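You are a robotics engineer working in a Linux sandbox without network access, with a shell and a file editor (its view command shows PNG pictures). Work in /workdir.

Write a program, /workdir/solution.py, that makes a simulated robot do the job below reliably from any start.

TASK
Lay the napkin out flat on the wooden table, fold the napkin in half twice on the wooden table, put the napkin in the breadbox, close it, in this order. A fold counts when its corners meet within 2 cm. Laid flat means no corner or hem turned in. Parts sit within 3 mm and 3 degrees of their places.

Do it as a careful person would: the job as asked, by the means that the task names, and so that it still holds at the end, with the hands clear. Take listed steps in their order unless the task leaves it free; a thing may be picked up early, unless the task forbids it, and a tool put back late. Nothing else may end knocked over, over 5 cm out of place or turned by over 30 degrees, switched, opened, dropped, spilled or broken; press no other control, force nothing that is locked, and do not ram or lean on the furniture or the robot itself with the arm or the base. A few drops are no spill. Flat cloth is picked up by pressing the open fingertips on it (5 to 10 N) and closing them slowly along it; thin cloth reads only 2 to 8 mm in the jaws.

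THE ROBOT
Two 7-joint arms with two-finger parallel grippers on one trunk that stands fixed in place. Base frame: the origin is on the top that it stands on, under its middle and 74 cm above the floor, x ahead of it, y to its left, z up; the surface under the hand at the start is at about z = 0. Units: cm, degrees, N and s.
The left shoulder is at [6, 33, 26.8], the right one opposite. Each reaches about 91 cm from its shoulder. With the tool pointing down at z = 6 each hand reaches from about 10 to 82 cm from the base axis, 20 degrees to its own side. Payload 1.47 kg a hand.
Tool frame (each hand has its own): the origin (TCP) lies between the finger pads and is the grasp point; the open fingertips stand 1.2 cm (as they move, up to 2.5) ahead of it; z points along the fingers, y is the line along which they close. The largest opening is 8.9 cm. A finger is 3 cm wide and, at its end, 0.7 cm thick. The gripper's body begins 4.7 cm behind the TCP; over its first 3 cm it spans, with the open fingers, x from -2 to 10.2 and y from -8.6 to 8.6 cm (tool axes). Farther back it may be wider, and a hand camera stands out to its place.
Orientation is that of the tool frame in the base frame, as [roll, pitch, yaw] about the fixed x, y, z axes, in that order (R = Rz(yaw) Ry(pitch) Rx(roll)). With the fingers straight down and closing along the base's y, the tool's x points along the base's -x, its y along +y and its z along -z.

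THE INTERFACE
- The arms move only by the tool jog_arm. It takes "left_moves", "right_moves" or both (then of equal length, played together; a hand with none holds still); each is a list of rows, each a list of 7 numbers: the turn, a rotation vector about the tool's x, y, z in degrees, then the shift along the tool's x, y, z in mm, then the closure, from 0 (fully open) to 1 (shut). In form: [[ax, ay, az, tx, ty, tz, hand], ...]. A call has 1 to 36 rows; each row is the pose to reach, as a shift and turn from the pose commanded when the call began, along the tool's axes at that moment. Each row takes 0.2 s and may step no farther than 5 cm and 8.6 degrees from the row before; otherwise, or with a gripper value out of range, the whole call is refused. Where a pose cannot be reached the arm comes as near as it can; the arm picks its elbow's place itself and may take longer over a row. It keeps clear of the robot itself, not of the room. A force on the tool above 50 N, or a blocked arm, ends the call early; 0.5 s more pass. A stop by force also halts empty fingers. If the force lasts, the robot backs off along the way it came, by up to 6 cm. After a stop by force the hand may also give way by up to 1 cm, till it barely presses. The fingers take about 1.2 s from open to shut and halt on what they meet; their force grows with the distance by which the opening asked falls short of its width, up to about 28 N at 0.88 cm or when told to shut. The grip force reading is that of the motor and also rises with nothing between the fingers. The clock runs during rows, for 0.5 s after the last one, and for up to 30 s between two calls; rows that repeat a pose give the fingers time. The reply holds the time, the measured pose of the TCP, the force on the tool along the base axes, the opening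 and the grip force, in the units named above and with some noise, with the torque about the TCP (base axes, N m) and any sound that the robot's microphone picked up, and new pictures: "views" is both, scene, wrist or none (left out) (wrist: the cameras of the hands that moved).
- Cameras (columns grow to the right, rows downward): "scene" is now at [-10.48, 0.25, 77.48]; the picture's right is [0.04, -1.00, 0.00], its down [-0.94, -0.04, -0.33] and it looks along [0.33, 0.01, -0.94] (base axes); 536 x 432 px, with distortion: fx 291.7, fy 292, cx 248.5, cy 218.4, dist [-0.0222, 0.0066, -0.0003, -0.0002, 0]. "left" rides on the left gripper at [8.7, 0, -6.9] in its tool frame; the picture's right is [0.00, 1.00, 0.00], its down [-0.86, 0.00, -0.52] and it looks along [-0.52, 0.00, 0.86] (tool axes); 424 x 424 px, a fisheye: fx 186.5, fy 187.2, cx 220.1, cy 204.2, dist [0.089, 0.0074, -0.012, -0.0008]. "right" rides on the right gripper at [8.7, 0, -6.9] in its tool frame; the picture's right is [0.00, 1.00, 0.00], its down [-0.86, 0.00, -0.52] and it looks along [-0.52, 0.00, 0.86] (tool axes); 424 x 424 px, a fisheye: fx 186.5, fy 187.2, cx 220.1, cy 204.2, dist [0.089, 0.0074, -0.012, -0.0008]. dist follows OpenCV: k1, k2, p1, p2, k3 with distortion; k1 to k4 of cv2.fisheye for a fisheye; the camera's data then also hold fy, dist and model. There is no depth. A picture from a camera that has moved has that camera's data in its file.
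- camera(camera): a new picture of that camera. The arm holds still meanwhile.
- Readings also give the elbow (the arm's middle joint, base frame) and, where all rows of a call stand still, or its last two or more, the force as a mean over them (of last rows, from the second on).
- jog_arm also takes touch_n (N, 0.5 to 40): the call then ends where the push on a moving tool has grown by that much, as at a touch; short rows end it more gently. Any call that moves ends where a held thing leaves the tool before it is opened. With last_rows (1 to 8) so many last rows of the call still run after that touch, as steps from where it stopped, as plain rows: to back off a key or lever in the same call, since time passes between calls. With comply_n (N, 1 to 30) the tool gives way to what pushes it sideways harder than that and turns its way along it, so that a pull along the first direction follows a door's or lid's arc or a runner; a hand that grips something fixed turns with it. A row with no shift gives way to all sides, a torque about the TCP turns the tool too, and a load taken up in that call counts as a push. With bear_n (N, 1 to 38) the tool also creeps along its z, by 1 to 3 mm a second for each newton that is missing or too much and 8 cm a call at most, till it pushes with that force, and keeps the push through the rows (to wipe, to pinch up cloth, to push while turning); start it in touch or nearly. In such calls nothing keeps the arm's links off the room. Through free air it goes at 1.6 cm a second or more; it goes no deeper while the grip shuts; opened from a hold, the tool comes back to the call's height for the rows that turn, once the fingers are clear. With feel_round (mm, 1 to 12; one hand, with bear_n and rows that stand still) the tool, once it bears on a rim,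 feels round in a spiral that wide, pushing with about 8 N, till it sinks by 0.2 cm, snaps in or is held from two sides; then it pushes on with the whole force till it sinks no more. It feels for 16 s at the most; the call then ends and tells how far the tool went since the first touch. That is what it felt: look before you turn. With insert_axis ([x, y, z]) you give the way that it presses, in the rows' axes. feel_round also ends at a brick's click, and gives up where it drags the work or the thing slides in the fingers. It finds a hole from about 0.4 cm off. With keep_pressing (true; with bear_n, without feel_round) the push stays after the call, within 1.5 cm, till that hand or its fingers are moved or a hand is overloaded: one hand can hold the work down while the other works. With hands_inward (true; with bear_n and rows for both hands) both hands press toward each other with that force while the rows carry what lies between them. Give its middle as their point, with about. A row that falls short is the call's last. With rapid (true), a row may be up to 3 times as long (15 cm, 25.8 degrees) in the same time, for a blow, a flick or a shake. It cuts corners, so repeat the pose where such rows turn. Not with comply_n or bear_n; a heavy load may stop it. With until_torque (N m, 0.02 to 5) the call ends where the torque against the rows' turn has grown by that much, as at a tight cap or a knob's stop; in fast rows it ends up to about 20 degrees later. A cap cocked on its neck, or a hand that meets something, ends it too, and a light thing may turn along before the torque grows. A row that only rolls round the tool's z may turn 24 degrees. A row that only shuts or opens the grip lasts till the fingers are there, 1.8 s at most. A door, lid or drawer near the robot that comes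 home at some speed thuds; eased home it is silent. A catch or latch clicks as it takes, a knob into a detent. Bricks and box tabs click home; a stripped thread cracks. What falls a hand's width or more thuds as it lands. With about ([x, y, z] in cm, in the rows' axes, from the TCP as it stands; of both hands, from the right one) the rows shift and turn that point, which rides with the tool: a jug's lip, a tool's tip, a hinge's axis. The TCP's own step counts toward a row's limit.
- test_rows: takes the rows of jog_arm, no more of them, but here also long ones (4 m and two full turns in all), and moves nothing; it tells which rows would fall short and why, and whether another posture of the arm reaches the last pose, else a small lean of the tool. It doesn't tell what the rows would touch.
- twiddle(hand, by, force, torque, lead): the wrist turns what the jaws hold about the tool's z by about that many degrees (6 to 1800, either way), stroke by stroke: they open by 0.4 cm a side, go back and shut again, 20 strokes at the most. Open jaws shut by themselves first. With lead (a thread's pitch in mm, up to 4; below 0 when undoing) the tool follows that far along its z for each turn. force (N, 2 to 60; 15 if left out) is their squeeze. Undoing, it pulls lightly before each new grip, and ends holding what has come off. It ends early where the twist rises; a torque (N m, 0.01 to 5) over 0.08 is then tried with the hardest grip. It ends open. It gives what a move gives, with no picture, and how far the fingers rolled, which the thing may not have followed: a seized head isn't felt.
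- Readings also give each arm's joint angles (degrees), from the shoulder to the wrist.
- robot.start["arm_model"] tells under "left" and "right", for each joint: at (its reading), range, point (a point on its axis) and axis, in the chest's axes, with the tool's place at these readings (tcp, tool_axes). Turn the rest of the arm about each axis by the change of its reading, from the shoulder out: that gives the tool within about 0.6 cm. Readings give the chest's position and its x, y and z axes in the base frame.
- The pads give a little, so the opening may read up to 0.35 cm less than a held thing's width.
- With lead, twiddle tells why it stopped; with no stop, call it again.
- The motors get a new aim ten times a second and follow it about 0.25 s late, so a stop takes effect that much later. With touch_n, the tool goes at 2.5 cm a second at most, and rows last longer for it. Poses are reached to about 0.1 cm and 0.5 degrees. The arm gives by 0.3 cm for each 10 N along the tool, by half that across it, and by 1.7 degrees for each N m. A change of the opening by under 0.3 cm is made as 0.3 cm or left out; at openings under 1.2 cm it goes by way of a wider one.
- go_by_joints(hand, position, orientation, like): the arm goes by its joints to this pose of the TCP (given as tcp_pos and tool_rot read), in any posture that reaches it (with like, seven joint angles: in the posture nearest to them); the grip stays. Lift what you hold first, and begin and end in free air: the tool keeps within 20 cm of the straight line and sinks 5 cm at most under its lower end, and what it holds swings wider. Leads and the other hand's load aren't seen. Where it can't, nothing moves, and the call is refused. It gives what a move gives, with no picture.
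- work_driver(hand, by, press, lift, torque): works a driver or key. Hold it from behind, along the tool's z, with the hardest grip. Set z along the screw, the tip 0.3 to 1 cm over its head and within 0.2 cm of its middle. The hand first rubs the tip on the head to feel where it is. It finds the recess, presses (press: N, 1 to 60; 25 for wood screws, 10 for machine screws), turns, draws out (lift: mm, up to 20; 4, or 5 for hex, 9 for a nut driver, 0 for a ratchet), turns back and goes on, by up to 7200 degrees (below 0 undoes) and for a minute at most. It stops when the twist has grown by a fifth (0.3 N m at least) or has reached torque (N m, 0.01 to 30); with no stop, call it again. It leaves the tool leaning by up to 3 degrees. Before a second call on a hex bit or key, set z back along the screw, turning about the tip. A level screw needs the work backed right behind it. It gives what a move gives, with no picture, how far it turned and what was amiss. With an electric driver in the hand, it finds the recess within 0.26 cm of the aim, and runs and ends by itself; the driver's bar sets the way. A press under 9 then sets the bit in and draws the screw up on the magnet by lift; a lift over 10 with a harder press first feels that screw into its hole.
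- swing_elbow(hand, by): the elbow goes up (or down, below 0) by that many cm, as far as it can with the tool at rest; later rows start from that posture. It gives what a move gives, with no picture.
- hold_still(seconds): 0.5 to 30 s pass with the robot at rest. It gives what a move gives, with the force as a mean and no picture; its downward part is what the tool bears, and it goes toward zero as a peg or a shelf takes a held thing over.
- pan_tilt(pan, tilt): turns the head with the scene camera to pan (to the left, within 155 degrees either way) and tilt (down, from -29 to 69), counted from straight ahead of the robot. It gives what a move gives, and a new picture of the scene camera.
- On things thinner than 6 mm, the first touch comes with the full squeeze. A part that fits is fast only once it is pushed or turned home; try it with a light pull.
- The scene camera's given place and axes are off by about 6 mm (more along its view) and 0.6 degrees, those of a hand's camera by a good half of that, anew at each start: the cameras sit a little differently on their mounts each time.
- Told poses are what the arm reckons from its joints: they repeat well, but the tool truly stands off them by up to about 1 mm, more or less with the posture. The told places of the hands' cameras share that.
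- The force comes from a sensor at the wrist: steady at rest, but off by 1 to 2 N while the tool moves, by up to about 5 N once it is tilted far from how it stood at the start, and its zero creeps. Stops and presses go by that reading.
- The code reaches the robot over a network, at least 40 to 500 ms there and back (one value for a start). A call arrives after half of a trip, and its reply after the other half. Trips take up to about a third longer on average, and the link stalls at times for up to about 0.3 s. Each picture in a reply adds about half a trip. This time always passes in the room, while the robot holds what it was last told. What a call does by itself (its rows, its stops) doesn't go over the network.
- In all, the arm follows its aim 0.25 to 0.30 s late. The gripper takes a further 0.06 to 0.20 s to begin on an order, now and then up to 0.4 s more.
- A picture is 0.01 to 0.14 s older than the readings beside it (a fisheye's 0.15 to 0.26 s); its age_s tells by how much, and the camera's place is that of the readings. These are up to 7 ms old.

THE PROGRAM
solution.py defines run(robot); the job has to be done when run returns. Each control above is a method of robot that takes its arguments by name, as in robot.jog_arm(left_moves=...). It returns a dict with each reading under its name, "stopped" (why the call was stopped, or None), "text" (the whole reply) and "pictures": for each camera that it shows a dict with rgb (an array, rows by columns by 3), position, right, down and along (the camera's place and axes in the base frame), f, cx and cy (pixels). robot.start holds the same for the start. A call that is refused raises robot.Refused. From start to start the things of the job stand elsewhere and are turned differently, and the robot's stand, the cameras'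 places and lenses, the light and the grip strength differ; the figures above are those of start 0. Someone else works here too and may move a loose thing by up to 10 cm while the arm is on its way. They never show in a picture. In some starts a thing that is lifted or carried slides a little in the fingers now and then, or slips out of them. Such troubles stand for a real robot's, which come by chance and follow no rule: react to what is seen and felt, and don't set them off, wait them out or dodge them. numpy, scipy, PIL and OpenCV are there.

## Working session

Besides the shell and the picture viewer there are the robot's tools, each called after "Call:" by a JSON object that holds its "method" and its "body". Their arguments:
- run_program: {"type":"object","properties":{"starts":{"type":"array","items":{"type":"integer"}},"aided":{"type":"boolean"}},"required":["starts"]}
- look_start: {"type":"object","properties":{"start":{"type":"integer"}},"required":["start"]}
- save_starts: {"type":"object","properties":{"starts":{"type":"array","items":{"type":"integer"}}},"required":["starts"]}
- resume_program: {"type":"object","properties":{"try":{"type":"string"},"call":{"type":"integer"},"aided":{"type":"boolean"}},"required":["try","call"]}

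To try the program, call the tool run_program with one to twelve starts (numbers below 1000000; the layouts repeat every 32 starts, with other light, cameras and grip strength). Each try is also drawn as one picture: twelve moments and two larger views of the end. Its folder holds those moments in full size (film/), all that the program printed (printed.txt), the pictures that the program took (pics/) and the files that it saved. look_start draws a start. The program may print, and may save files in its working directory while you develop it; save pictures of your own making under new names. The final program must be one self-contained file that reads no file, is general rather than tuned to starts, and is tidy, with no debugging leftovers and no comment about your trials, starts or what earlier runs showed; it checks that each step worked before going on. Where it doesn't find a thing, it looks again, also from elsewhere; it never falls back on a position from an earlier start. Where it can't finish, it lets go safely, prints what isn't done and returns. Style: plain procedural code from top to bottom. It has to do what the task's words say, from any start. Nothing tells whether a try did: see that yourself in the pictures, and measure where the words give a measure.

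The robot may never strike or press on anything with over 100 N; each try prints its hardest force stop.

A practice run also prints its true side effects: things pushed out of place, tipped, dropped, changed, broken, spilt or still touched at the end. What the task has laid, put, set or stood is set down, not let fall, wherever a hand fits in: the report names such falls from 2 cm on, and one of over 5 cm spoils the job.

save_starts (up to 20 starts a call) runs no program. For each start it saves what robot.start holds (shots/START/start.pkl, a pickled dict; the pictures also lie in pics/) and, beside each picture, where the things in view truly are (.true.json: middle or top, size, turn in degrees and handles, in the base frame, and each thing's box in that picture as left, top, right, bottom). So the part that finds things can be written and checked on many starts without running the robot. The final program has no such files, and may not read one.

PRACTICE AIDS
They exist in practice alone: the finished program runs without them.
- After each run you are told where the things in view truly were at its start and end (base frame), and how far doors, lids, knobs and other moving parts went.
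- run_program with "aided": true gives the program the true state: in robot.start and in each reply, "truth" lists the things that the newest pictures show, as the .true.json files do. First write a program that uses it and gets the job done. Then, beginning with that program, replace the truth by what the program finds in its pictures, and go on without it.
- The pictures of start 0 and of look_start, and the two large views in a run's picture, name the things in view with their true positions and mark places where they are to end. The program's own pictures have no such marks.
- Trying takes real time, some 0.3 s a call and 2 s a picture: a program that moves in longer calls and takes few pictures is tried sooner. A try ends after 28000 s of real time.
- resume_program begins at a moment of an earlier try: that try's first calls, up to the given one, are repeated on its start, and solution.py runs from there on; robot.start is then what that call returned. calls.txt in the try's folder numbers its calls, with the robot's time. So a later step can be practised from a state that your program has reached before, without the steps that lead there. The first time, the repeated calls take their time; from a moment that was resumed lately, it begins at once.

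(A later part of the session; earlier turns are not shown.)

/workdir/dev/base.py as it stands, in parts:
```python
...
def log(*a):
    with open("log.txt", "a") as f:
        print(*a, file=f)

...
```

Call:
{"method": "run_program", "body": {"starts": [0,1,5,8,9,28], "aided": true}}

```text
start 0: the program ran to its end; ended at 515 s after 232 calls; force stops 0; side effects: none; picture: runs/035_start0/film.png
truly, at the start (base frame, cm): napkin middle [7.6, 58.5, 1.8], its own corners [[5.6, 62.8, 0.1], [13.8, 66.0, 1.2], [14.9, 55.0, 0.4], [-1.5, 51.3, 0.1]], 27% lying open; wooden table top [15.3, 16.0, 0.0], turned -90.0 degrees; breadbox inside top [38.3, -14.0, 0.6], turned 90.0 degrees; breadbox lid middle [39.3, 58.0, 2.1], turned 90.0 degrees; breadbox middle [38.3, -14.0, 2.5], turned 90.0 degrees
truly, at the end (base frame, cm): napkin middle [32.0, 11.7, 0.5], its own corners [[52.6, 13.7, 0.1], [33.1, 5.8, 0.2], [19.8, 14.5, 0.1], [45.0, 23.5, 0.1]], 44% lying open; wooden table top [15.3, 16.0, 0.0], turned -90.0 degrees; breadbox inside top [38.3, -14.0, 0.6], turned 90.0 degrees; breadbox lid middle [39.2, 66.9, 2.1], turned 90.0 degrees; breadbox middle [38.3, -14.0, 2.5], turned 90.0 degrees

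start 1: the program ran to its end; ended at 321 s after 179 calls; force stops 0; side effects: none; picture: runs/035_start1/film.png
truly, at the start (base frame, cm): napkin middle [13.9, 54.2, 1.9], its own corners [[11.4, 57.4, 0.1], [19.8, 62.3, 1.0], [26.4, 51.9, 0.1], [7.9, 45.8, 0.1]], 25% lying open; wooden table top [20.3, 16.0, 0.0], turned -90.0 degrees; breadbox inside top [43.3, -14.0, 0.6], turned 90.0 degrees; breadbox lid middle [46.6, 62.4, 2.1], turned 98.0 degrees; breadbox middle [43.3, -14.0, 2.5], turned 90.0 degrees
truly, at the end (base frame, cm): napkin middle [50.2, 16.7, 0.9], its own corners [[48.9, 17.0, 0.3], [56.5, 14.6, 0.9], [59.3, 8.4, 0.1], [56.5, 8.8, 0.2]], 24% lying open; wooden table top [20.3, 16.0, 0.0], turned -90.0 degrees; breadbox inside top [43.3, -14.0, 0.6], turned 90.0 degrees; breadbox lid middle [46.6, 62.4, 2.1], turned 98.0 degrees; breadbox middle [43.3, -14.0, 2.5], turned 90.0 degrees

start 5: the program ran to its end; ended at 429 s after 220 calls; force stops 1, the hardest at 50 N; side effects: none; picture: runs/035_start5/film.png
truly, at the start (base frame, cm): napkin middle [9.7, 52.8, 1.9], its own corners [[7.3, 55.7, 0.1], [13.7, 60.5, 0.5], [23.7, 47.2, 0.1], [2.5, 43.6, 0.1]], 29% lying open; wooden table top [15.3, 11.0, 0.0], turned -90.0 degrees; breadbox inside top [38.3, -19.0, 0.6], turned 90.0 degrees; breadbox lid middle [41.5, 59.4, 2.1], turned 0.0 degrees; breadbox middle [38.3, -19.0, 2.5], turned 90.0 degrees
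truly, at the end (base frame, cm): napkin middle [36.9, 32.9, 0.1], its own corners [[19.9, 49.4, 0.2], [21.0, 17.2, 0.1], [52.8, 16.2, 0.7], [54.2, 50.0, 0.5]], 96% lying open; wooden table top [15.3, 11.0, 0.0], turned -90.0 degrees; breadbox inside top [38.3, -19.0, 0.6], turned 90.0 degrees; breadbox lid middle [41.6, 66.2, 2.1], turned 0.0 degrees; breadbox middle [38.3, -19.0, 2.5], turned 90.0 degrees

start 8: the program ran to its end; ended at 410 s after 206 calls; force stops 0; side effects: none; picture: runs/035_start8/film.png
truly, at the start (base frame, cm): napkin middle [15.6, 60.9, 1.7], its own corners [[13.1, 63.4, 0.1], [19.9, 69.5, 0.8], [25.3, 55.9, 0.1], [6.4, 52.1, 0.1]], 29% lying open; wooden table top [20.3, 21.0, 0.0], turned -90.0 degrees; breadbox inside top [43.3, -9.0, 0.6], turned 90.0 degrees; breadbox lid middle [44.3, 63.0, 2.1], turned 90.0 degrees; breadbox middle [43.3, -9.0, 2.5], turned 90.0 degrees
truly, at the end (base frame, cm): napkin middle [42.0, 24.5, 0.2], its own corners [[25.5, 41.3, 0.8], [58.9, 41.2, 0.1], [56.7, 11.4, 0.1], [28.1, 10.6, 0.1]], 93% lying open; wooden table top [20.3, 21.0, 0.0], turned -90.0 degrees; breadbox inside top [43.3, -9.0, 0.6], turned 90.0 degrees; breadbox lid middle [44.3, 63.0, 2.1], turned 90.0 degrees; breadbox middle [43.3, -9.0, 2.5], turned 90.0 degrees

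start 9: the program ran to its end; ended at 432 s after 183 calls; force stops 0; side effects: none; picture: runs/035_start9/film.png
truly, at the start (base frame, cm): napkin middle [13.8, 55.3, 1.7], its own corners [[9.7, 58.4, 0.1], [17.1, 64.4, 0.9], [26.8, 53.3, 0.1], [7.8, 44.9, 0.1]], 30% lying open; wooden table top [20.3, 11.0, 0.0], turned -90.0 degrees; breadbox inside top [43.3, -19.0, 0.6], turned 90.0 degrees; breadbox lid middle [44.3, 53.0, 2.1], turned 90.0 degrees; breadbox middle [43.3, -19.0, 2.5], turned 90.0 degrees
truly, at the end (base frame, cm): napkin middle [43.4, 22.8, 0.3], its own corners [[25.7, 37.3, 0.1], [59.0, 41.1, 0.1], [60.1, 8.5, 1.1], [31.8, 6.1, 0.7]], 88% lying open; wooden table top [20.3, 11.0, 0.0], turned -90.0 degrees; breadbox inside top [43.3, -19.0, 0.6], turned 90.0 degrees; breadbox lid middle [44.3, 59.1, 2.1], turned 90.0 degrees; breadbox middle [43.3, -19.0, 2.5], turned 90.0 degrees

start 28: the program ran to its end; ended at 461 s after 218 calls; force stops 0; side effects: none; picture: runs/035_start28/film.png
truly, at the start (base frame, cm): napkin middle [18.7, 58.4, 1.8], its own corners [[16.2, 61.3, 0.1], [23.4, 66.9, 0.6], [27.0, 55.1, 0.1], [12.8, 48.8, 0.1]], 20% lying open; wooden table top [20.3, 16.0, 0.0], turned -90.0 degrees; breadbox inside top [43.3, -14.0, 0.6], turned 90.0 degrees; breadbox lid middle [46.2, 50.1, 2.1], turned 178.0 degrees; breadbox middle [43.3, -14.0, 2.5], turned 90.0 degrees
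truly, at the end (base frame, cm): napkin middle [40.3, 25.6, 0.1], its own corners [[56.7, 8.1, 0.1], [57.3, 41.4, 0.1], [23.4, 43.3, 0.1], [23.0, 8.9, 0.2]], 97% lying open; wooden table top [20.3, 16.0, 0.0], turned -90.0 degrees; breadbox inside top [43.3, -14.0, 0.6], turned 90.0 degrees; breadbox lid middle [46.2, 59.4, 2.1], turned 178.0 degrees; breadbox middle [43.3, -14.0, 2.5], turned 90.0 degrees
```

```bash
cd /workdir/runs; cat > ../dev/brief.sh <<'E'
for d in "$@"; do echo "=== $d"; grep "^variant\|^->\|TROUBLE\|STOPPED\|stretch\|^\[u\?[0-9]\|^\[[AB]end\|^\[last\|MOVED\|refused" -A0 $d/log.txt | grep -v "^--" | cut -c1-130 | sed 's/{.*//; s/real=//' | paste -sd' ' | sed 's/ \[/\n[/g; s/  */ /g'; done
E
sh ../dev/brief.sh 035_start{0,1,5,8,9,28}; cd ..; python dev/stg.py /tmp/u.png 'u\d+|[AB]end' 21 0.8 12 runs/035_start{0,1,5,8,9,28}
```

```text
=== 035_start0
variant 45 1
[u01] call=12 t=23.9 36 -> drape
[19.9 56.8] 18
[u02] call=36 t=76.3 189 -> long way STOPPED: stopped in row 4 (left hand): the held thing left the tool; the commanded pose is now the measured one ('left', array( TROUBLE: the napkin was lost or a hand was stopped
[u03] call=56 t=118.9 335 -> spread 0.72 1 stretch 21.6 to 25.1 of 26.7 True
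[u04] call=77 t=170.9 553 -> spread 0.63 -1 stretch 19.3 to 21.2 of 26.7 True
[u05] call=96 t=215.5 730 -> spread 0.66 1 stretch 18.4 to 19.6 of 26.7 True
[u06] call=115 t=257.6 915 -> drape
[53.6 48.8] 49
[u07] call=127 t=285.1 1003 -> long way stretch 27.6 to 32.2 of 32.6 True
[u08] call=147 t=331.9 1192 -> spread 0.7 1 stretch 24.0 to 24.3 of 26.7 True
[u09] call=167 t=376.1 1339 -> spread 1.02 -1 stretch 24.8 to 26.6 of 26.7 False
[u10] call=186 t=418.4 1485
[Aend] call=212 t=471.5 1674 STOPPED: stopped in row 4 (right hand): the held thing left the tool; the commanded pose is now the measured one ('left', array TROUBLE: the napkin was lost or a hand was stopped
[last] call=232 t=514.4 1861
=== 035_start1
variant 62 0
[u01] call=12 t=21.8 35 -> drape
[27.5 52. ] 12
[u02] call=26 t=51.3 137 -> long way stretch 28.0 to 30.5 of 33.0 True
[u03] call=47 t=94.2 292 -> spread 0.86 1 stretch 22.5 to 24.9 of 24.9 False
[u04] call=66 t=131.5 428 -> spread 1.26 -1 
[u05] call=83 t=166.0 537 -> press
[-135]
[u06] call=94 t=181.4 569 -> spread 1.25 1 
[u07] call=113 t=220.0 688 -> press
[135]
[u08] call=123 t=233.8 720
[Aend] call=151 t=280.5 916
[Bend] call=179 t=321.0 1091
=== 035_start5
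variant 45 0
[u01] call=12 t=20.7 34 -> drape
[23.4 49.4] 15
[u02] call=34 t=64.8 153 -> spread 0.72 -1 stretch 22.0 to 24.6 of 26.7 True
[u03] call=55 t=104.0 303 -> spread 1.24 1 STOPPED: stopped in row 8 (left hand): the force on the tool passed its limit at 50 N (the readings are from after the stop); t
[u04] call=73 t=141.4 418 -> spread 1.21 -1 
[u05] call=92 t=179.9 538 -> press
[135]
[u06] call=102 t=194.5 569 -> spread 1.25 1 
[u07] call=120 t=232.7 689 -> press
[135]
[u08] call=130 t=246.9 718 -> spread 1.09 1 
[u09] call=148 t=284.7 864 -> spread 1.07 -1 
[u10] call=167 t=321.8 987 -> spread 1.24 1 
[u11] call=186 t=359.1 1103 -> spread 1.11 -1 stretch 25.6 to 26.7 of 26.7 False
[u12] call=205 t=397.9 1225 TROUBLE: a pinch came up empty
[last] call=220 t=428.5 1296
=== 035_start8
variant 62 0
[u01] call=12 t=22.9 34 -> drape
[28.6 55.8] -26
[u02] call=26 t=52.6 160 -> spread 0.67 1 stretch 23.5 to 24.9 of 24.9 False
[u03] call=46 t=95.6 310 -> spread 0.97 -1 
[u04] call=65 t=133.3 440 -> spread 0.8 -1 stretch 23.2 to 24.1 of 24.9 True
[u05] call=85 t=173.2 577 -> spread 1.25 1 
[u06] call=104 t=213.8 699 -> press
[-135]
[u07] call=115 t=230.1 731 -> spread 1.15 1 TROUBLE: a pinch came up empty
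[u08] call=129 t=259.9 810 -> spread 1.11 1 
[u09] call=147 t=297.6 945 -> press
[-135]
[u10] call=158 t=316.0 980 -> spread 1.16 1 
[u11] call=175 t=352.4 1094 -> press
[-135]
[u12] call=186 t=368.7 1125 -> spread 1.16 1 TROUBLE: the napkin would not lie flat
[last] call=206 t=409.1 1248
=== 035_start9
variant 45 1
[u01] call=12 t=24.6 37 -> drape
[28.6 53.3] 4
[u02] call=35 t=78.1 183 -> long way stretch 27.8 to 31.2 of 32.8 True
[u03] call=55 t=124.7 384 -> drape
[21.4 43.2] 148
[u04] call=68 t=156.8 519 -> drape
[49.7 15.7] 35
[u05] call=82 t=187.4 643 -> spread 0.8 -1 
[u06] call=101 t=235.5 881 -> drape
[40.8 16. ] -65
[u07] call=115 t=271.8 1012 -> drape
[41.4 5.4] -22
[u08] call=129 t=306.6 1141 -> spread 0.91 1 stretch 21.6 to 23.8 of 26.7 True
[u09] call=149 t=352.2 1308 -> spread 0.82 1 stretch 24.1 to 26.0 of 26.7 True
[u10] call=168 t=399.2 1455 -> spread 0.9 -1 TROUBLE: a pinch came up empty TROUBLE: the napkin would not lie flat
[last] call=183 t=430.9 1536
=== 035_start28
variant 45 0
[u01] call=21 t=36.3 52 -> drape
[25.7 50.4] -53
[u02] call=35 t=66.7 177 -> long way stretch 24.2 to 29.2 of 29.2 False
[u03] call=56 t=111.4 373 -> spread 0.81 1 stretch 21.9 to 22.5 of 26.7 True
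[u04] call=76 t=155.3 528 -> spread 1.08 1 TROUBLE: a pinch came up empty
[u05] call=90 t=187.5 606 -> spread 1.1 1 
[u06] call=108 t=228.2 738 TROUBLE: the napkin was lost or a hand was stopped
[last] call=127 t=274.5 932
[u07] call=129 t=276.0 935 -> spread 0.53 1 stretch 24.0 to 24.4 of 26.7 True
[u08] call=149 t=321.6 1089 -> spread 1.24 -1 
[u09] call=168 t=360.8 1232 -> spread 1.14 1 
[u10] call=187 t=403.3 1377 -> spread 1.26 -1 
[u11] call=207 t=443.4 1500 -> press
[135] TROUBLE: the napkin would not lie flat
[last] call=218 t=460.8 1535
```

View /tmp/u.png

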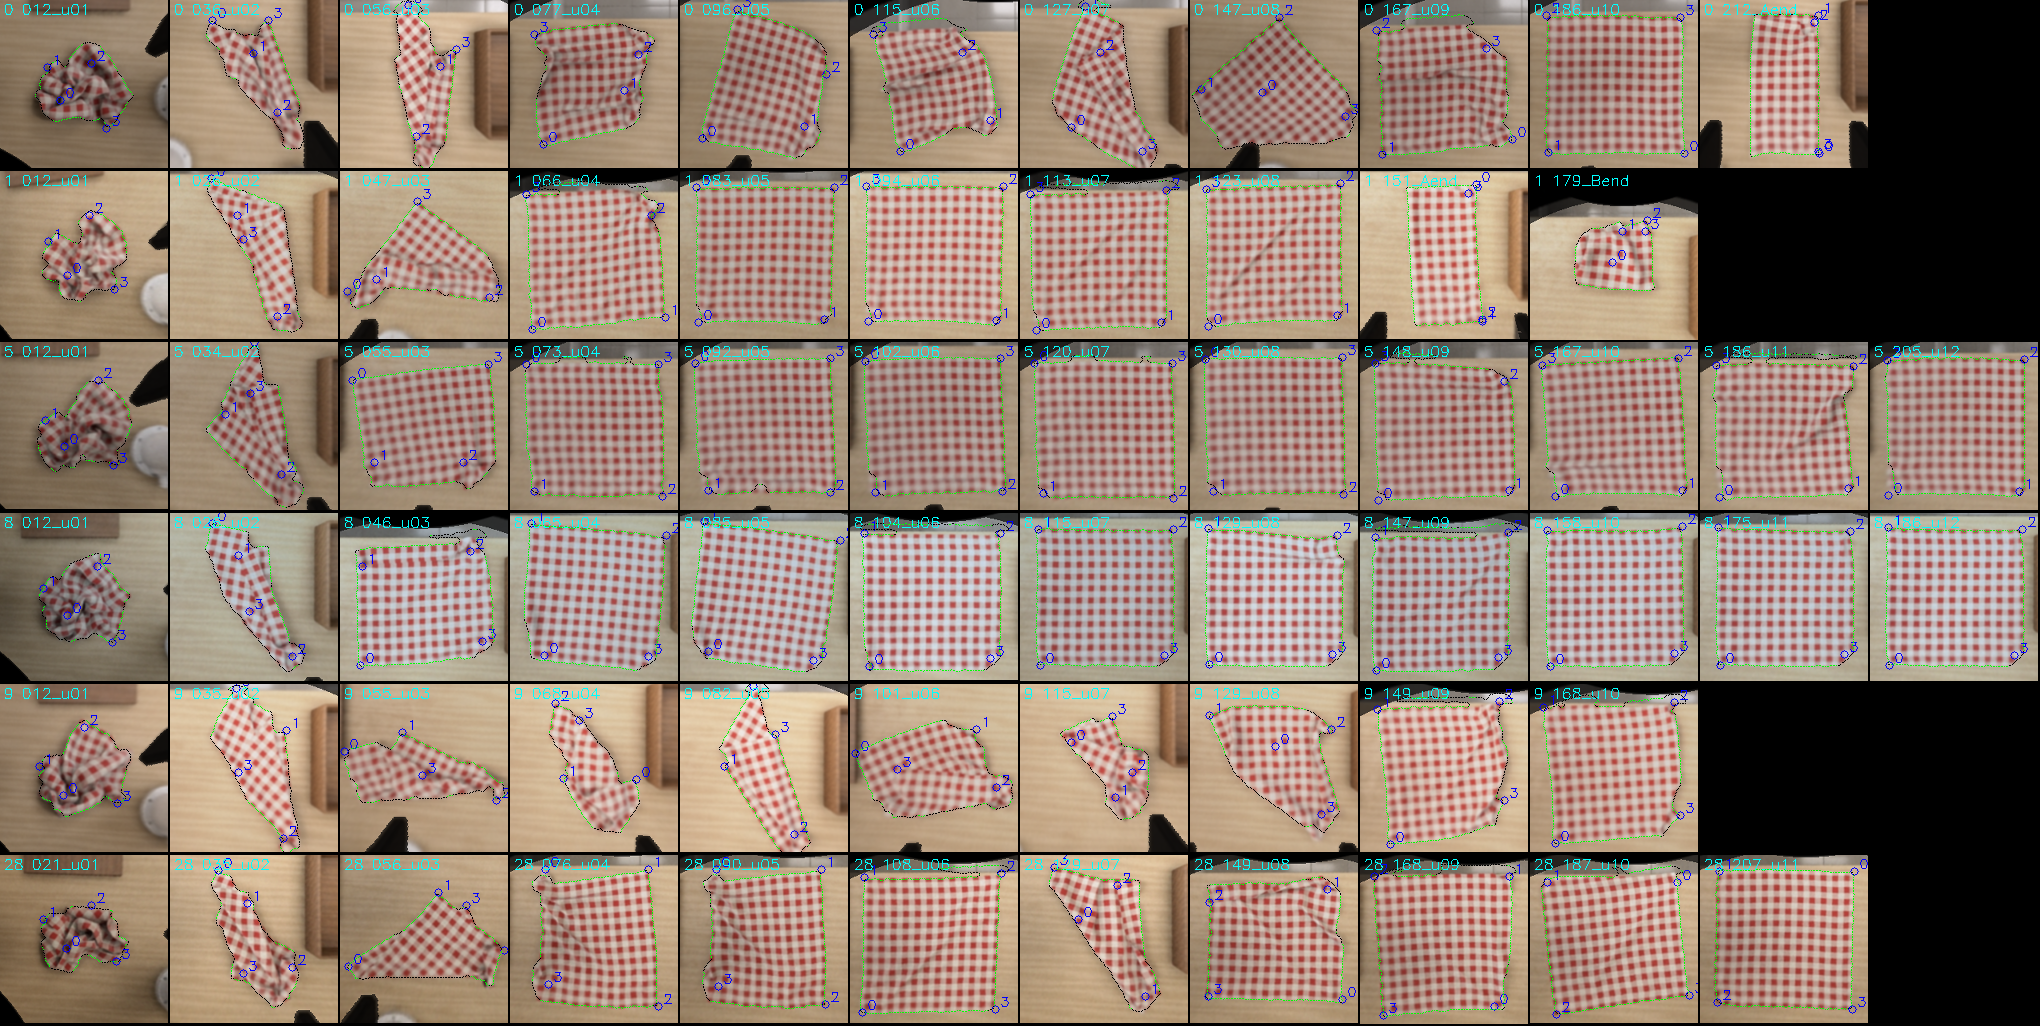

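```bash
cd /workdir/runs; grep -B3 -A12 "STOPPED" 035_start5/log.txt | cut -c1-330 | head -24; for s in 0 1 28; do echo "=== $s"; awk '/^\[u(10|08|06)\]/{p=0} /rect/{last=$0} /tail Ap left/{if(!p){p=1; print last}} p&&/^\[(last|u)/{exit} p{print}' 035_start$s/log.txt | cut -c1-175 | sed 's/moment=.*grip/grip/; s/elbow.*//' | uniq; done
```

```text
     napkin [[50.3, 45.7, 0.0], [21.4, 46.3, 0.1], [20.5, 13.6, 0.2], [51.2, 17.4, 0.1]] 0.92 2.3 apart [28.3 28.9 30.9 32.7 41.5 43.8]
     tail d left corner 0 [ 1.  28.6] width 0.16
     tail d right corner 3 [ 1.4 27.5] width 0.2
   STOPPED: stopped in row 8 (left hand): the force on the tool passed its limit at 50 N (the readings are from after the stop); the commanded pose is now the measured one ('left', array([ 51.,  47.,   3., -45.,  -0.,   0.]), [20.61, 37.33, 52.4], [-15.9, 20.5, -1.2, 127.9, 0.8, 31.4, -62.8]) ('right', array([51., 17.,  3., 45.,
[unpinched] call=69 t=134.1 real=404
     left [ 51.3  46.9   2.6 -45.2  -0.1   0. ] force=[0.1, 0.3, 0.2] moment=[-0.06, 0.01, 0.0] grip_width=3.64 elbow=[20.61, 37.33, 52.4]
     right [51.2 17.3  2.5 44.6 -0.1 -0.1] force=[-0.1, -0.3, 0.7] moment=[0.05, -0.02, -0.02] grip_width=4.32 elbow=[25.79, -14.5, 39.11]
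[u04] call=73 t=141.4 real=418
     napkin [[53.9, 48.6, 0.1], [22.1, 46.6, 0.1], [20.8, 14.6, 0.1], [53.9, 15.5, 0.1]] 0.96 0.8 apart [31.9 32.  33.1 33.1 44.5 47.5]
   rect {45: [54.2, 48.8], 135: [21.2, 47.4], -135: [21.4, 14.4], -45: [54.0, 15.4]} yaw 0 sides [33.  33.  32.6 33.4] short [0.9 1.  0.3 0.4] area 1104 dent 0.8
   hem? [53.8 47.9] [22.7 47.4] 31.1 0.99 1.15
   hem? [22.7 47.4] [21.8 14.5] 32.9 0.97 1.21
   hem? [21.8 14.5] [53.8 15.8] 32.1 1.0 1.23
   hem? [53.8 15.8] [53.8 47.9] 32.1 1.0 1.22
-> spread 1.21 -1 {'right': (array([21.58193804, 14.29504252]), 226.31291859090516), 'left': (array([21.85951868, 47.98420938]), 128.87632952419426)}
     press right [ 0.  -0.9  7.6] share -0.42 z 2.54
=== 0
   rect {45: [53.7, 48.9], 135: [19.6, 49.2], -135: [19.6, 15.0], -45: [53.5, 15.1]} yaw 0 sides [34.2 34.2 33.9 33.8] short [ 0.6  0.6 -0.1  0.7] area 1154 dent 0.4
     tail Ap left corner 2 [ 1.6 27.8] width 0.17
     tail Ap right corner 3 [ 1.4 28.1] width 0.2
   SHORT right 0.7107091303941488 [ 20.5   0.2  36.  -44.4   0.    0. ] [ 20.3   0.   35.3 -44.2   0.1   0.4] ["left joints allow a turn about the tool's z of: [80.0, -270.0]"
[hang] call=195 t=444.1 real=1557
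     left [  47.     0.2   35.6 -134.1    0.4    0.3] force=[-0.5, 0.2, -0.5] grip_width=0.17 
     right [ 20.3   0.   35.3 -44.2   0.1   0.4] force=[0.0, -0.1, -0.5] grip_width=0.2 
     napkin [[14.2, 5.4, 4.6], [47.5, 0.3, 1.5], [46.6, -3.2, 31.9], [19.2, -1.0, 30.9]] 0.15 33.9 apart [27.5 27.5 30.6 33.8 40.8 43.2]
     tail Ah left corner 2 [ 3.6 27.8] width 0.17
     tail Ah right corner 3 [ 2.4 26.5] width 0.2
[back] call=198 t=449.7 real=1588
     left [  47.3   25.8   14.6 -134.    -0.1   -0.2] force=[-0.8, 0.1, -0.4] grip_width=0.17 
     right [ 20.4  25.8  14.5 -44.2   0.1  -0.1] force=[-0.1, -0.1, -0.3] grip_width=0.2 
   target left [50.7  4.2] None
   target right [17.1  4.2] [14.   5.1]
     napkin [[13.4, 5.7, 0.1], [46.9, 1.6, 0.2], [46.7, 22.3, 10.9], [19.4, 24.8, 10.1]] 0.67 12.9 apart [22.4 23.3 27.4 33.8 37.3 38.7]
   target left [47.6  5.1] [47.5  4. ]
   target right [14.   5.1] [13.   4.2]
     napkin [[12.8, 4.1, 0.1], [46.7, 3.7, 0.2], [44.3, 10.2, 5.2], [16.3, 12.5, 4.6]] 0.52 7.4 apart [ 8.5 10.2 28.1 32.  32.5 33.9]
[down] call=204 t=456.7 real=1624
     left [  43.6    7.2    3.6 -134.5    0.1    0.1] force=[-0.5, 0.7, -0.3] grip_width=0.17 
     right [ 16.8   7.5   3.6 -45.1   0.1  -0.1] force=[0.0, 0.0, -0.1] grip_width=0.2 
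     napkin [[12.8, 4.1, 0.1], [46.9, 3.3, 0.2], [44.2, 5.0, 0.1], [15.6, 6.9, 0.1]] 0.49 2.0 apart [ 3.2  4.  28.7 31.4 31.5 34.1]
     tail Ad left corner 2 [2.5 5.2] width 0.17
     tail Ad right corner 3 [1.7 5.4] width 0.2
=== 1
   rect {45: [57.7, 41.9], 135: [23.8, 42.0], -135: [25.0, 8.2], -45: [58.6, 8.4]} yaw 0 sides [33.9 33.8 33.6 33.5] short [0.1 1.  1.  0.2] area 1129 dent 0.8
     tail Ap left corner 3 [ 1.9 26.4] width 0.2
     tail Ap right corner 2 [ 1.7 27.1] width 0.77
   SHORT right 0.6829578179035709 [ 26.6   0.4  36.  -63.8   0.    0. ] [ 26.4   0.3  35.3 -63.5   0.2   0.1] ["left joints allow a turn about the tool's z of: [100.0, -260.0]
[hang] call=134 t=258.2 real=802
     left [  51.7    0.4   35.7 -120.     0.6    0.2] force=[0.2, -0.3, 0.1] grip_width=0.2 
     right [ 26.4   0.3  35.3 -63.5   0.2   0.1] force=[-0.3, -0.1, -0.3] grip_width=0.2 
     napkin [[56.3, 2.6, 3.9], [24.7, 0.2, 4.1], [26.3, -0.9, 31.5], [52.6, 0.3, 31.4]] 0.17 34.2 apart [26.3 27.5 27.8 31.7 39.  40.9]
     tail Ah left corner 3 [ 2.  25.5] width 0.2
     tail Ah right corner 2 [ 1.8 26.2] width 0.2
[back] call=137 t=263.1 real=835
     left [  51.6   25.9   14.5 -119.9   -0.1    0.2] force=[0.0, -0.4, 0.3] grip_width=0.2 
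     right [ 26.6  25.8  14.4 -64.    0.1   0. ] force=[0.5, -0.4, 0.1] grip_width=0.2 
   target left [55.8  4.4] [56.6  6. ]
   target right [22.2  4.4] [23.   5.3]
     napkin [[56.3, 6.2, 0.1], [24.3, 6.1, 0.8], [26.9, 24.8, 10.5], [52.6, 25.7, 10.2]] 0.63 13.0 apart [21.2 22.3 25.7 32.  35.7 36.3]
   target left [56.6  6. ] [56.5  6.2]
   target right [23.   5.3] [22.9  5.6]
     napkin [[56.3, 6.2, 0.1], [24.3, 6.1, 0.8], [27.1, 11.2, 5.3], [53.1, 13.2, 4.6]] 0.51 7.5 apart [ 7.4  8.9 26.1 29.9 30.1 32. ]
[down] call=143 t=268.3 real=873
     left [  52.3    8.5    3.7 -117.9   -0.    -0.1] force=[0.8, -0.3, 0.8] grip_width=0.2 
     right [ 27.3   7.6   3.6 -61.9  -0.    0.1] force=[0.1, 0.1, 0.0] grip_width=0.2 
     napkin [[56.5, 6.2, 0.1], [24.2, 5.5, 0.8], [26.6, 6.2, 0.8], [53.2, 8.9, 0.1]] 0.49 2.2 apart [ 2.5  4.3 26.7 29.2 29.9 32.3]
     tail Ad left corner 3 [1.4 4.9] width 0.2
     tail Ad right corner 2 [1.6 3.8] width 0.2
=== 28
   rect {45: [58.4, 42.7], 135: [24.9, 43.2], -135: [25.2, 9.9], -45: [58.7, 8.8]} yaw -1 sides [33.5 33.3 33.5 33.8] short [ 0.3  0.1  0.8 -0.2] area 1117 dent 0.5
     tail Ap left corner 1 [ 1.2 29.1] width 0.18
     tail Ap right corner 2 [ 2.3 27.7] width 0.11
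[lost] call=118 t=251.5 real=820
     left [  52.     1.    35.5 -136.8    0.4    0.1] force=[-0.1, 0.7, 0.0] grip_width=0.18 
     right [ 25.2   1.   35.6 -46.7   0.3   0.3] force=[0.0, -0.1, -0.1] grip_width=0.04 
   TROUBLE: the napkin was lost or a hand was stopped
```

```bash
cd /workdir/runs; for s in 5 8 9 28; do grep -B12 -A0 "came up empty" 035_start$s/log.txt | grep -v "hem?\|rect" | cut -c1-200 | sed 's/moment=.*grip/grip/; s/elbow.*//; s/apart.*//'; echo; done; cat 035_start*/log.txt | grep "  press " | awk '{print $(NF-2)}' | python -c "
import sys,numpy as np
a=np.array([float(x) for x in sys.stdin]); print(len(a), np.histogram(a,[-9,-1.2,-.8,-.4,0,.4,.8,1.2,9])[0])"
```

```text
     right [ 22.   17.2   2.4 -44.8  -0.2   0.1] force=[0.6, 1.1, 2.9] grip_width=4.92 
[u12] call=205 t=397.9 real=1225
     napkin [[19.8, 49.4, 0.1], [20.7, 16.7, 0.1], [53.6, 15.5, 0.5], [53.5, 49.7, 0.4]] 1.0 0.7 
     press left [-1.8  0.5  7.5] share -0.56 z 2.58
     press right [-1.  -1.1  7.2] share 0.05 z 2.55
     press left [-0.7  0.6  6.9] share -0.32 z 2.58
     press right [-0.8 -1.   7.2] share 0.15 z 2.55
[pinch] call=212 t=412.6 real=1255
     left [ 50.6  46.8   2.6 -44.9  -0.4   0.3] force=[1.1, 1.4, 7.8] grip_width=0.2 
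     right [50.7 18.8  2.6 44.9 -0.7 -0.4] force=[-0.2, -1.5, 7.7] grip_width=0.0 
     napkin [[19.8, 49.4, 0.1], [20.9, 17.1, 0.1], [51.2, 18.2, 0.0], [51.4, 47.4, 0.0]] 0.96 1.4 
   TROUBLE: a pinch came up empty

-> spread 1.15 1 {'right': (array([56.81496093,  7.11877434]), -41.33831233813689), 'left': (array([57.5547222 , 40.11788408]), 60.109314087273816)}
     press right [-0.8 -0.2  6.7] share -0.28 z 2.59
     press left [-2.2  0.3  8.6] share -0.21 z 2.59
[pinch] call=121 t=244.5 real=758
     right [53.5 10.4  2.6 48.7 -0.2 -0.4] force=[0.7, -1.3, 8.0] grip_width=0.0 
     left [ 55.5  36.2   2.6 -30.   -0.3  -0.2] force=[0.5, 2.0, 7.4] grip_width=0.28 
     napkin [[24.1, 39.4, 0.5], [56.3, 37.1, 0.0], [54.7, 8.3, 0.1], [26.7, 8.6, 0.1]] 0.93 1.7 
   TROUBLE: a pinch came up empty

-> spread 0.9 -1 {'right': (array([31.70168659,  7.63810825]), -91.72943993662057), 'left': (array([24.93831694, 38.28977636]), 138.68826152229815)}
     press right [-1.4 -2.4  9.6] share -0.31 z 2.56
     press left [-0.8  0.6  6.4] share 0.11 z 2.61
[pinch] call=174 t=414.1 real=1488
     right [32.  12.5  2.6 -1.3 -0.3 -0.2] force=[0.4, -2.0, 7.9] grip_width=0.23 
     left [28.6 35.2  2.6 48.8  2.5  3.4] force=[-1.5, 1.1, 7.5] grip_width=0.0 
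     napkin [[27.9, 36.3, 0.0], [59.0, 41.1, 0.1], [60.1, 8.5, 1.1], [32.3, 10.5, 0.7]] 0.83 2.4 
   TROUBLE: a pinch came up empty

-> spread 1.08 1 {'right': (array([24.60863208, 10.21589861]), 225.0), 'left': (array([58.53760742, 12.45580115]), -37.41271778060403)}
     press right [-0.2 -0.5  7. ] share -0.29 z 2.61
     press left [-1.9  0.9  8.3] share -0.02 z 2.58
[pinch] call=82 t=171.2 real=559
     right [ 27.9  13.6   2.6 -45.2  -0.   -0.3] force=[-0.6, -1.5, 7.4] grip_width=0.0 
     left [  55.2   15.2    2.6 -127.5   -0.6   -0. ] force=[1.5, -1.0, 8.0] grip_width=0.18 
     napkin [[59.3, 37.9, 0.5], [56.7, 14.1, 0.1], [27.7, 12.9, 0.0], [30.1, 37.2, 0.1]] 0.76 2.2 
   TROUBLE: a pinch came up empty

245 [ 6 33 49 73 52 19 10  3]
```

```bash
cd /workdir/dev; wc -l *.py; cat base.py
```

```text
   213 base.py
   186 base_v1.py
   200 base_v4.py
    23 e1.py
    48 e2.py
    84 e3.py
    42 e4.py
    65 e5.py
    54 e6.py
    86 e7.py
   110 e8.py
    39 e9.py
    10 edit.py
    19 hems.py
   729 main.py
   553 main_v1.py
   605 main_v2.py
   615 main_v3.py
   714 main_v4.py
    55 mock.py
    18 mock2.py
    15 mock3.py
    13 mont.py
    21 pol.py
    10 r1.py
    47 r2.py
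    57 r3.py
    35 r4.py
    14 raw.py
    17 stages.py
    26 stg.py
    10 t_edge.py
    39 t_sq.py
    16 tip.py
    27 tools.py
   139 vbox.py
   141 vbox_v1.py
   163 vis.py
    20 x.py
  5278 total
import time
import numpy as np
import cv2
from scipy.spatial.transform import Rotation as Rot

S = {}
np.set_printoptions(suppress=True, linewidth=200)


def log(*a):
    with open("log.txt", "a") as f:
        print(*a, file=f)

HANDS = ("left", "right")
BASE = {"left": np.array([6.0, 33.0]), "right": np.array([6.0, -33.0])}


def unit(deg):
    return np.array([np.cos(np.radians(deg)), np.sin(np.radians(deg))])


def angle(v):
    return float(np.degrees(np.arctan2(v[1], v[0])))


def wrap(a, period=360.0):
    return (a + period / 2) % period - period / 2


def rotation(pose):
    """pose = [x, y, z, cam, tx, ty]: cam is the bearing of the hand's camera from the fingers, (tx, ty) the lean of the hand's top in degrees."""
    lean = Rot.from_rotvec([-pose[5], pose[4], 0.0], degrees=True)
    return (lean * Rot.from_euler("z", pose[3], degrees=True)).as_matrix() @ np.diag([1.0, -1.0, -1.0])


def P(xy, z, cam, lean=(0.0, 0.0)):
    return np.array([xy[0], xy[1], z, cam, lean[0], lean[1]], float)


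def twist(h, xy, cam):
    return wrap(cam - angle(np.asarray(xy[:2]) - BASE[h]))


def note(r):
    S["n"] = S.get("n", -1) + 1
    if "time_s" in r:
        S["last"] = r
    for h in HANDS:
        if h + "_tcp_pos" in r:
            p = np.array(r[h + "_tcp_pos"], float)
            R = Rot.from_euler("xyz", r[h + "_tool_rot"], degrees=True).as_matrix()
            up = -R[:, 2]
            lean = up[:2] / (np.linalg.norm(up[:2]) + 1e-9) * np.degrees(np.arccos(np.clip(up[2], -1, 1)))
            cam = angle(Rot.from_rotvec([lean[1], -lean[0], 0.0], degrees=True).apply(R[:, 0]))
            tw = twist(h, p, cam)
            roll = r[h + "_joint angles"][6] * (1 if h == "left" else -1)
            S[h] = P(p, p[2], angle(p[:2] - BASE[h]) + roll + wrap(tw - roll), lean)
    if "truth" in r:
        tr = r["truth"]
        for t in (tr["things"] if isinstance(tr, dict) else tr):
            S.setdefault("truth", {})[t["name"]] = t
    return r


def begin(robot):
    S["robot"] = robot
    note(robot.start)
    S["grip"] = {h: float(np.clip(1 - robot.start[h + "_grip_width"] / 8.9, 0, 1)) if robot.start[h + "_grip_force"] < 10 else 1.0 for h in HANDS}


def rows_for(h, poses, grips):
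    p0, R0 = S[h][:3], rotation(S[h])
    return [[*map(float, Rot.from_matrix(R0.T @ rotation(q)).as_rotvec(degrees=True)), *map(float, R0.T @ (q[:3] - p0) * 10), float(g)] for q, g in zip(poses, grips)]


def play(paths, grips=None, views="none", **kw):
    n = len(next(iter(paths.values())))
    grips = grips or {}
    for i in range(0, n, 36):
        args = {}
        for h, poses in paths.items():
            g = np.broadcast_to(grips.get(h, S["grip"][h]), n)[i:i + 36]
            args[h + "_moves"] = rows_for(h, poses[i:i + 36], g)
            S["grip"][h] = float(g[-1])
        r = note(S["robot"].jog_arm(**args, views=views if i + 36 >= n else "none", **kw))
        if r["stopped"]:
            if "touch_n" not in kw:
                log("   STOPPED:", r["stopped"], *((h, S[h].round(0), r[h + "_elbow"], r[h + "_joint angles"]) for h in paths))
            break
    for h in paths:
        e = np.linalg.norm(S[h][:3] - paths[h][-1][:3])
        if e > 0.6 and not r["stopped"] and "bear_n" not in kw:
            log("   SHORT", h, e, paths[h][-1].round(1), S[h].round(1), [l for l in r["text"].split("\n") if not l.startswith(("left_", "right_", "chest", "head", "time"))])
    return r


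def between(h, a, b, t, curved):
    q = a + (b - a) * t
    if curved:
        u, v = a[:2] - BASE[h], b[:2] - BASE[h]
        q[:2] = BASE[h] + unit(angle(u) * (1 - t) + angle(v) * t) * (np.linalg.norm(u) * (1 - t) + np.linalg.norm(v) * t)
    return q


def off_the_wall(h, q):
    """Leans the hand away from its base where the elbow would else swing back to the wall behind the table."""
    out = q[:2] - BASE[h]
    more = np.arange(0.0, 40.0)
    c, s = unit(-q[4:] @ unit(angle(out)) - more)
    wr, wz = np.linalg.norm(out) - 24.7 * s - 7.6 * c, q[2] + 24.7 * c - 7.6 * s - 26.8
    d = np.clip(np.hypot(wr, wz), 14, 64.5)
    elbow = 29.8 * np.sin(np.arctan2(wr, wz) - np.arccos((29.8**2 + d * d - 35.1**2) / (2 * 29.8 * d)))
    behind = elbow * max(0.1, unit(max(0, abs(angle(out)) - 25))[0])
    return q + np.r_[0, 0, 0, 0, unit(angle(out)) * np.interp(S.get("edge", 60) - 75, np.maximum.accumulate(behind), more)]


def route(goals, step=4.0, turn=7.5, curved=False):
    """Rows through each hand's poses, played together, none longer than step or turning more than turn."""
    goals = {h: (g if isinstance(g, list) else [g]) for h, g in goals.items()}
    paths = {h: [S[h]] for h in goals}
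    for k in range(max(len(g) for g in goals.values())):
        fine = {}
        for h, g in goals.items():
            q = g[min(k, len(g) - 1)].copy()
            q[3] = angle(q[:2] - BASE[h]) + twist(h, q, q[3])
            fine[h] = np.array([paths[h][-1]] + [off_the_wall(h, between(h, paths[h][-1], q, t, curved)) for t in np.arange(1, 21) / 20])
        steps = np.diff(list(fine.values()), axis=1)
        cost = np.maximum(np.linalg.norm(steps[..., :3], axis=2) / step, np.linalg.norm(steps[..., 3:], axis=2) / turn).max(0)
        cost = np.r_[0, np.cumsum(cost + 1e-6)]
        for h in goals:
            paths[h] += [np.array([np.interp(c, cost, col) for col in fine[h].T]) for c in np.linspace(0, cost[-1], int(cost[-1]) + 2)[1:]]
    return {h: p[1:] for h, p in paths.items()}


def move(goals, step=4.0, turn=7.5, curved=False, **kw):
    return play(route(goals, step, turn, curved), **kw)


def shifted(h, dx=0.0, dy=0.0, dz=0.0):
    return S[h] + [dx, dy, dz, 0, 0, 0]


def closure(width):
    return float(np.clip(1 - width / 8.9, 0, 1))


def show(tag, *hands):
    r = S["last"]
    log(f"[{tag}] call={S['n']} t={r.get('time_s')} real={time.time() - S.setdefault('t0', time.time()):.0f}")
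    for h in hands:
        log("    ", h, S[h].round(1), *(f"{k}={r.get(h + '_' + k)}" for k in ("force", "moment", "grip_width", "elbow")))


def nap():
    t = S.get("truth", {}).get("napkin")
    if t:
        k = np.array(t["own_corners"])
        d = np.linalg.norm(k[:, None] - k, axis=2)[np.triu_indices(4, 1)]
        log("     napkin", t["own_corners"], t["lies_open"], t["top_z"], "apart", np.sort(d).round(1))
    return t


def lid_truth():
    for name in ("breadbox", "breadbox lid"):
        t = S.get("truth", {}).get(name)
        if t:
            log("     true", name, t.get("centre"), t.get("yaw"), t.get("tilt"), t.get("foot_top_z"))


def snap(cam, tag="pic"):
    pic = note(S["robot"].camera(camera=cam))["pictures"][cam]
    keep(pic, tag)
    return pic


def keep(pic, tag):
    import pickle
    pickle.dump({"pic": pic, "truth": S.get("truth"), "hands": {h: S[h] for h in HANDS}, "S": {k: S[k] for k in ("mount", "box", "lid", "edge") if k in S}}, open(f"k{S['n']:03d}_{tag}.pkl", "wb"))


def air(h, xy, z, cam):
    """A pose that leans toward the arm's base as far as its reach needs."""
    out = np.asarray(xy[:2], float) - BASE[h]
    r = np.linalg.norm(out)
    for t in range(0, 85):
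        c, s = unit(t)
        if np.hypot(r - 24.7 * s - 7.6 * c, z + 24.7 * c - 7.6 * s - 26.8) < 61:
            break
    return P(xy, z, cam, -out / r * t)


def posture(h, pose):
    """Joint angles near the pose with the elbow straight up."""
    out = pose[:2] - BASE[h]
    r = np.linalg.norm(out)
    t = -pose[4:] @ out / r
    c, s = unit(t)
    wr, wz = r - 24.7 * s - 7.6 * c, pose[2] + 24.7 * c - 7.6 * s - 26.8
    d = np.clip(np.hypot(wr, wz), 14, 64.5)
    j4 = 202.9 - np.degrees(np.arccos((29.8**2 + 35.1**2 - d * d) / (2 * 29.8 * 35.1)))
    j2 = np.degrees(np.arctan2(wr, wz) - np.arccos((29.8**2 + d * d - 35.1**2) / (2 * 29.8 * d))) - 10.2
    side = -1 if h == "left" else 1
    return [float(a) for a in (side * angle(out), j2, 0, j4, 0, 180 - j4 - j2 + t, -side * twist(h, pose, pose[3]))]


def swing(h, pose):
    try:
        r = note(S["robot"].go_by_joints(hand=h, position=[float(a) for a in pose[:3]], orientation=[float(a) for a in Rot.from_matrix(rotation(pose)).as_euler("xyz", degrees=True)], like=posture(h, pose)))
        if r["stopped"]:
            log("   swing stopped", r["stopped"])
    except S["robot"].Refused as e:
        log("   swing refused", h, pose.round(1), e)
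        move({h: pose})
```

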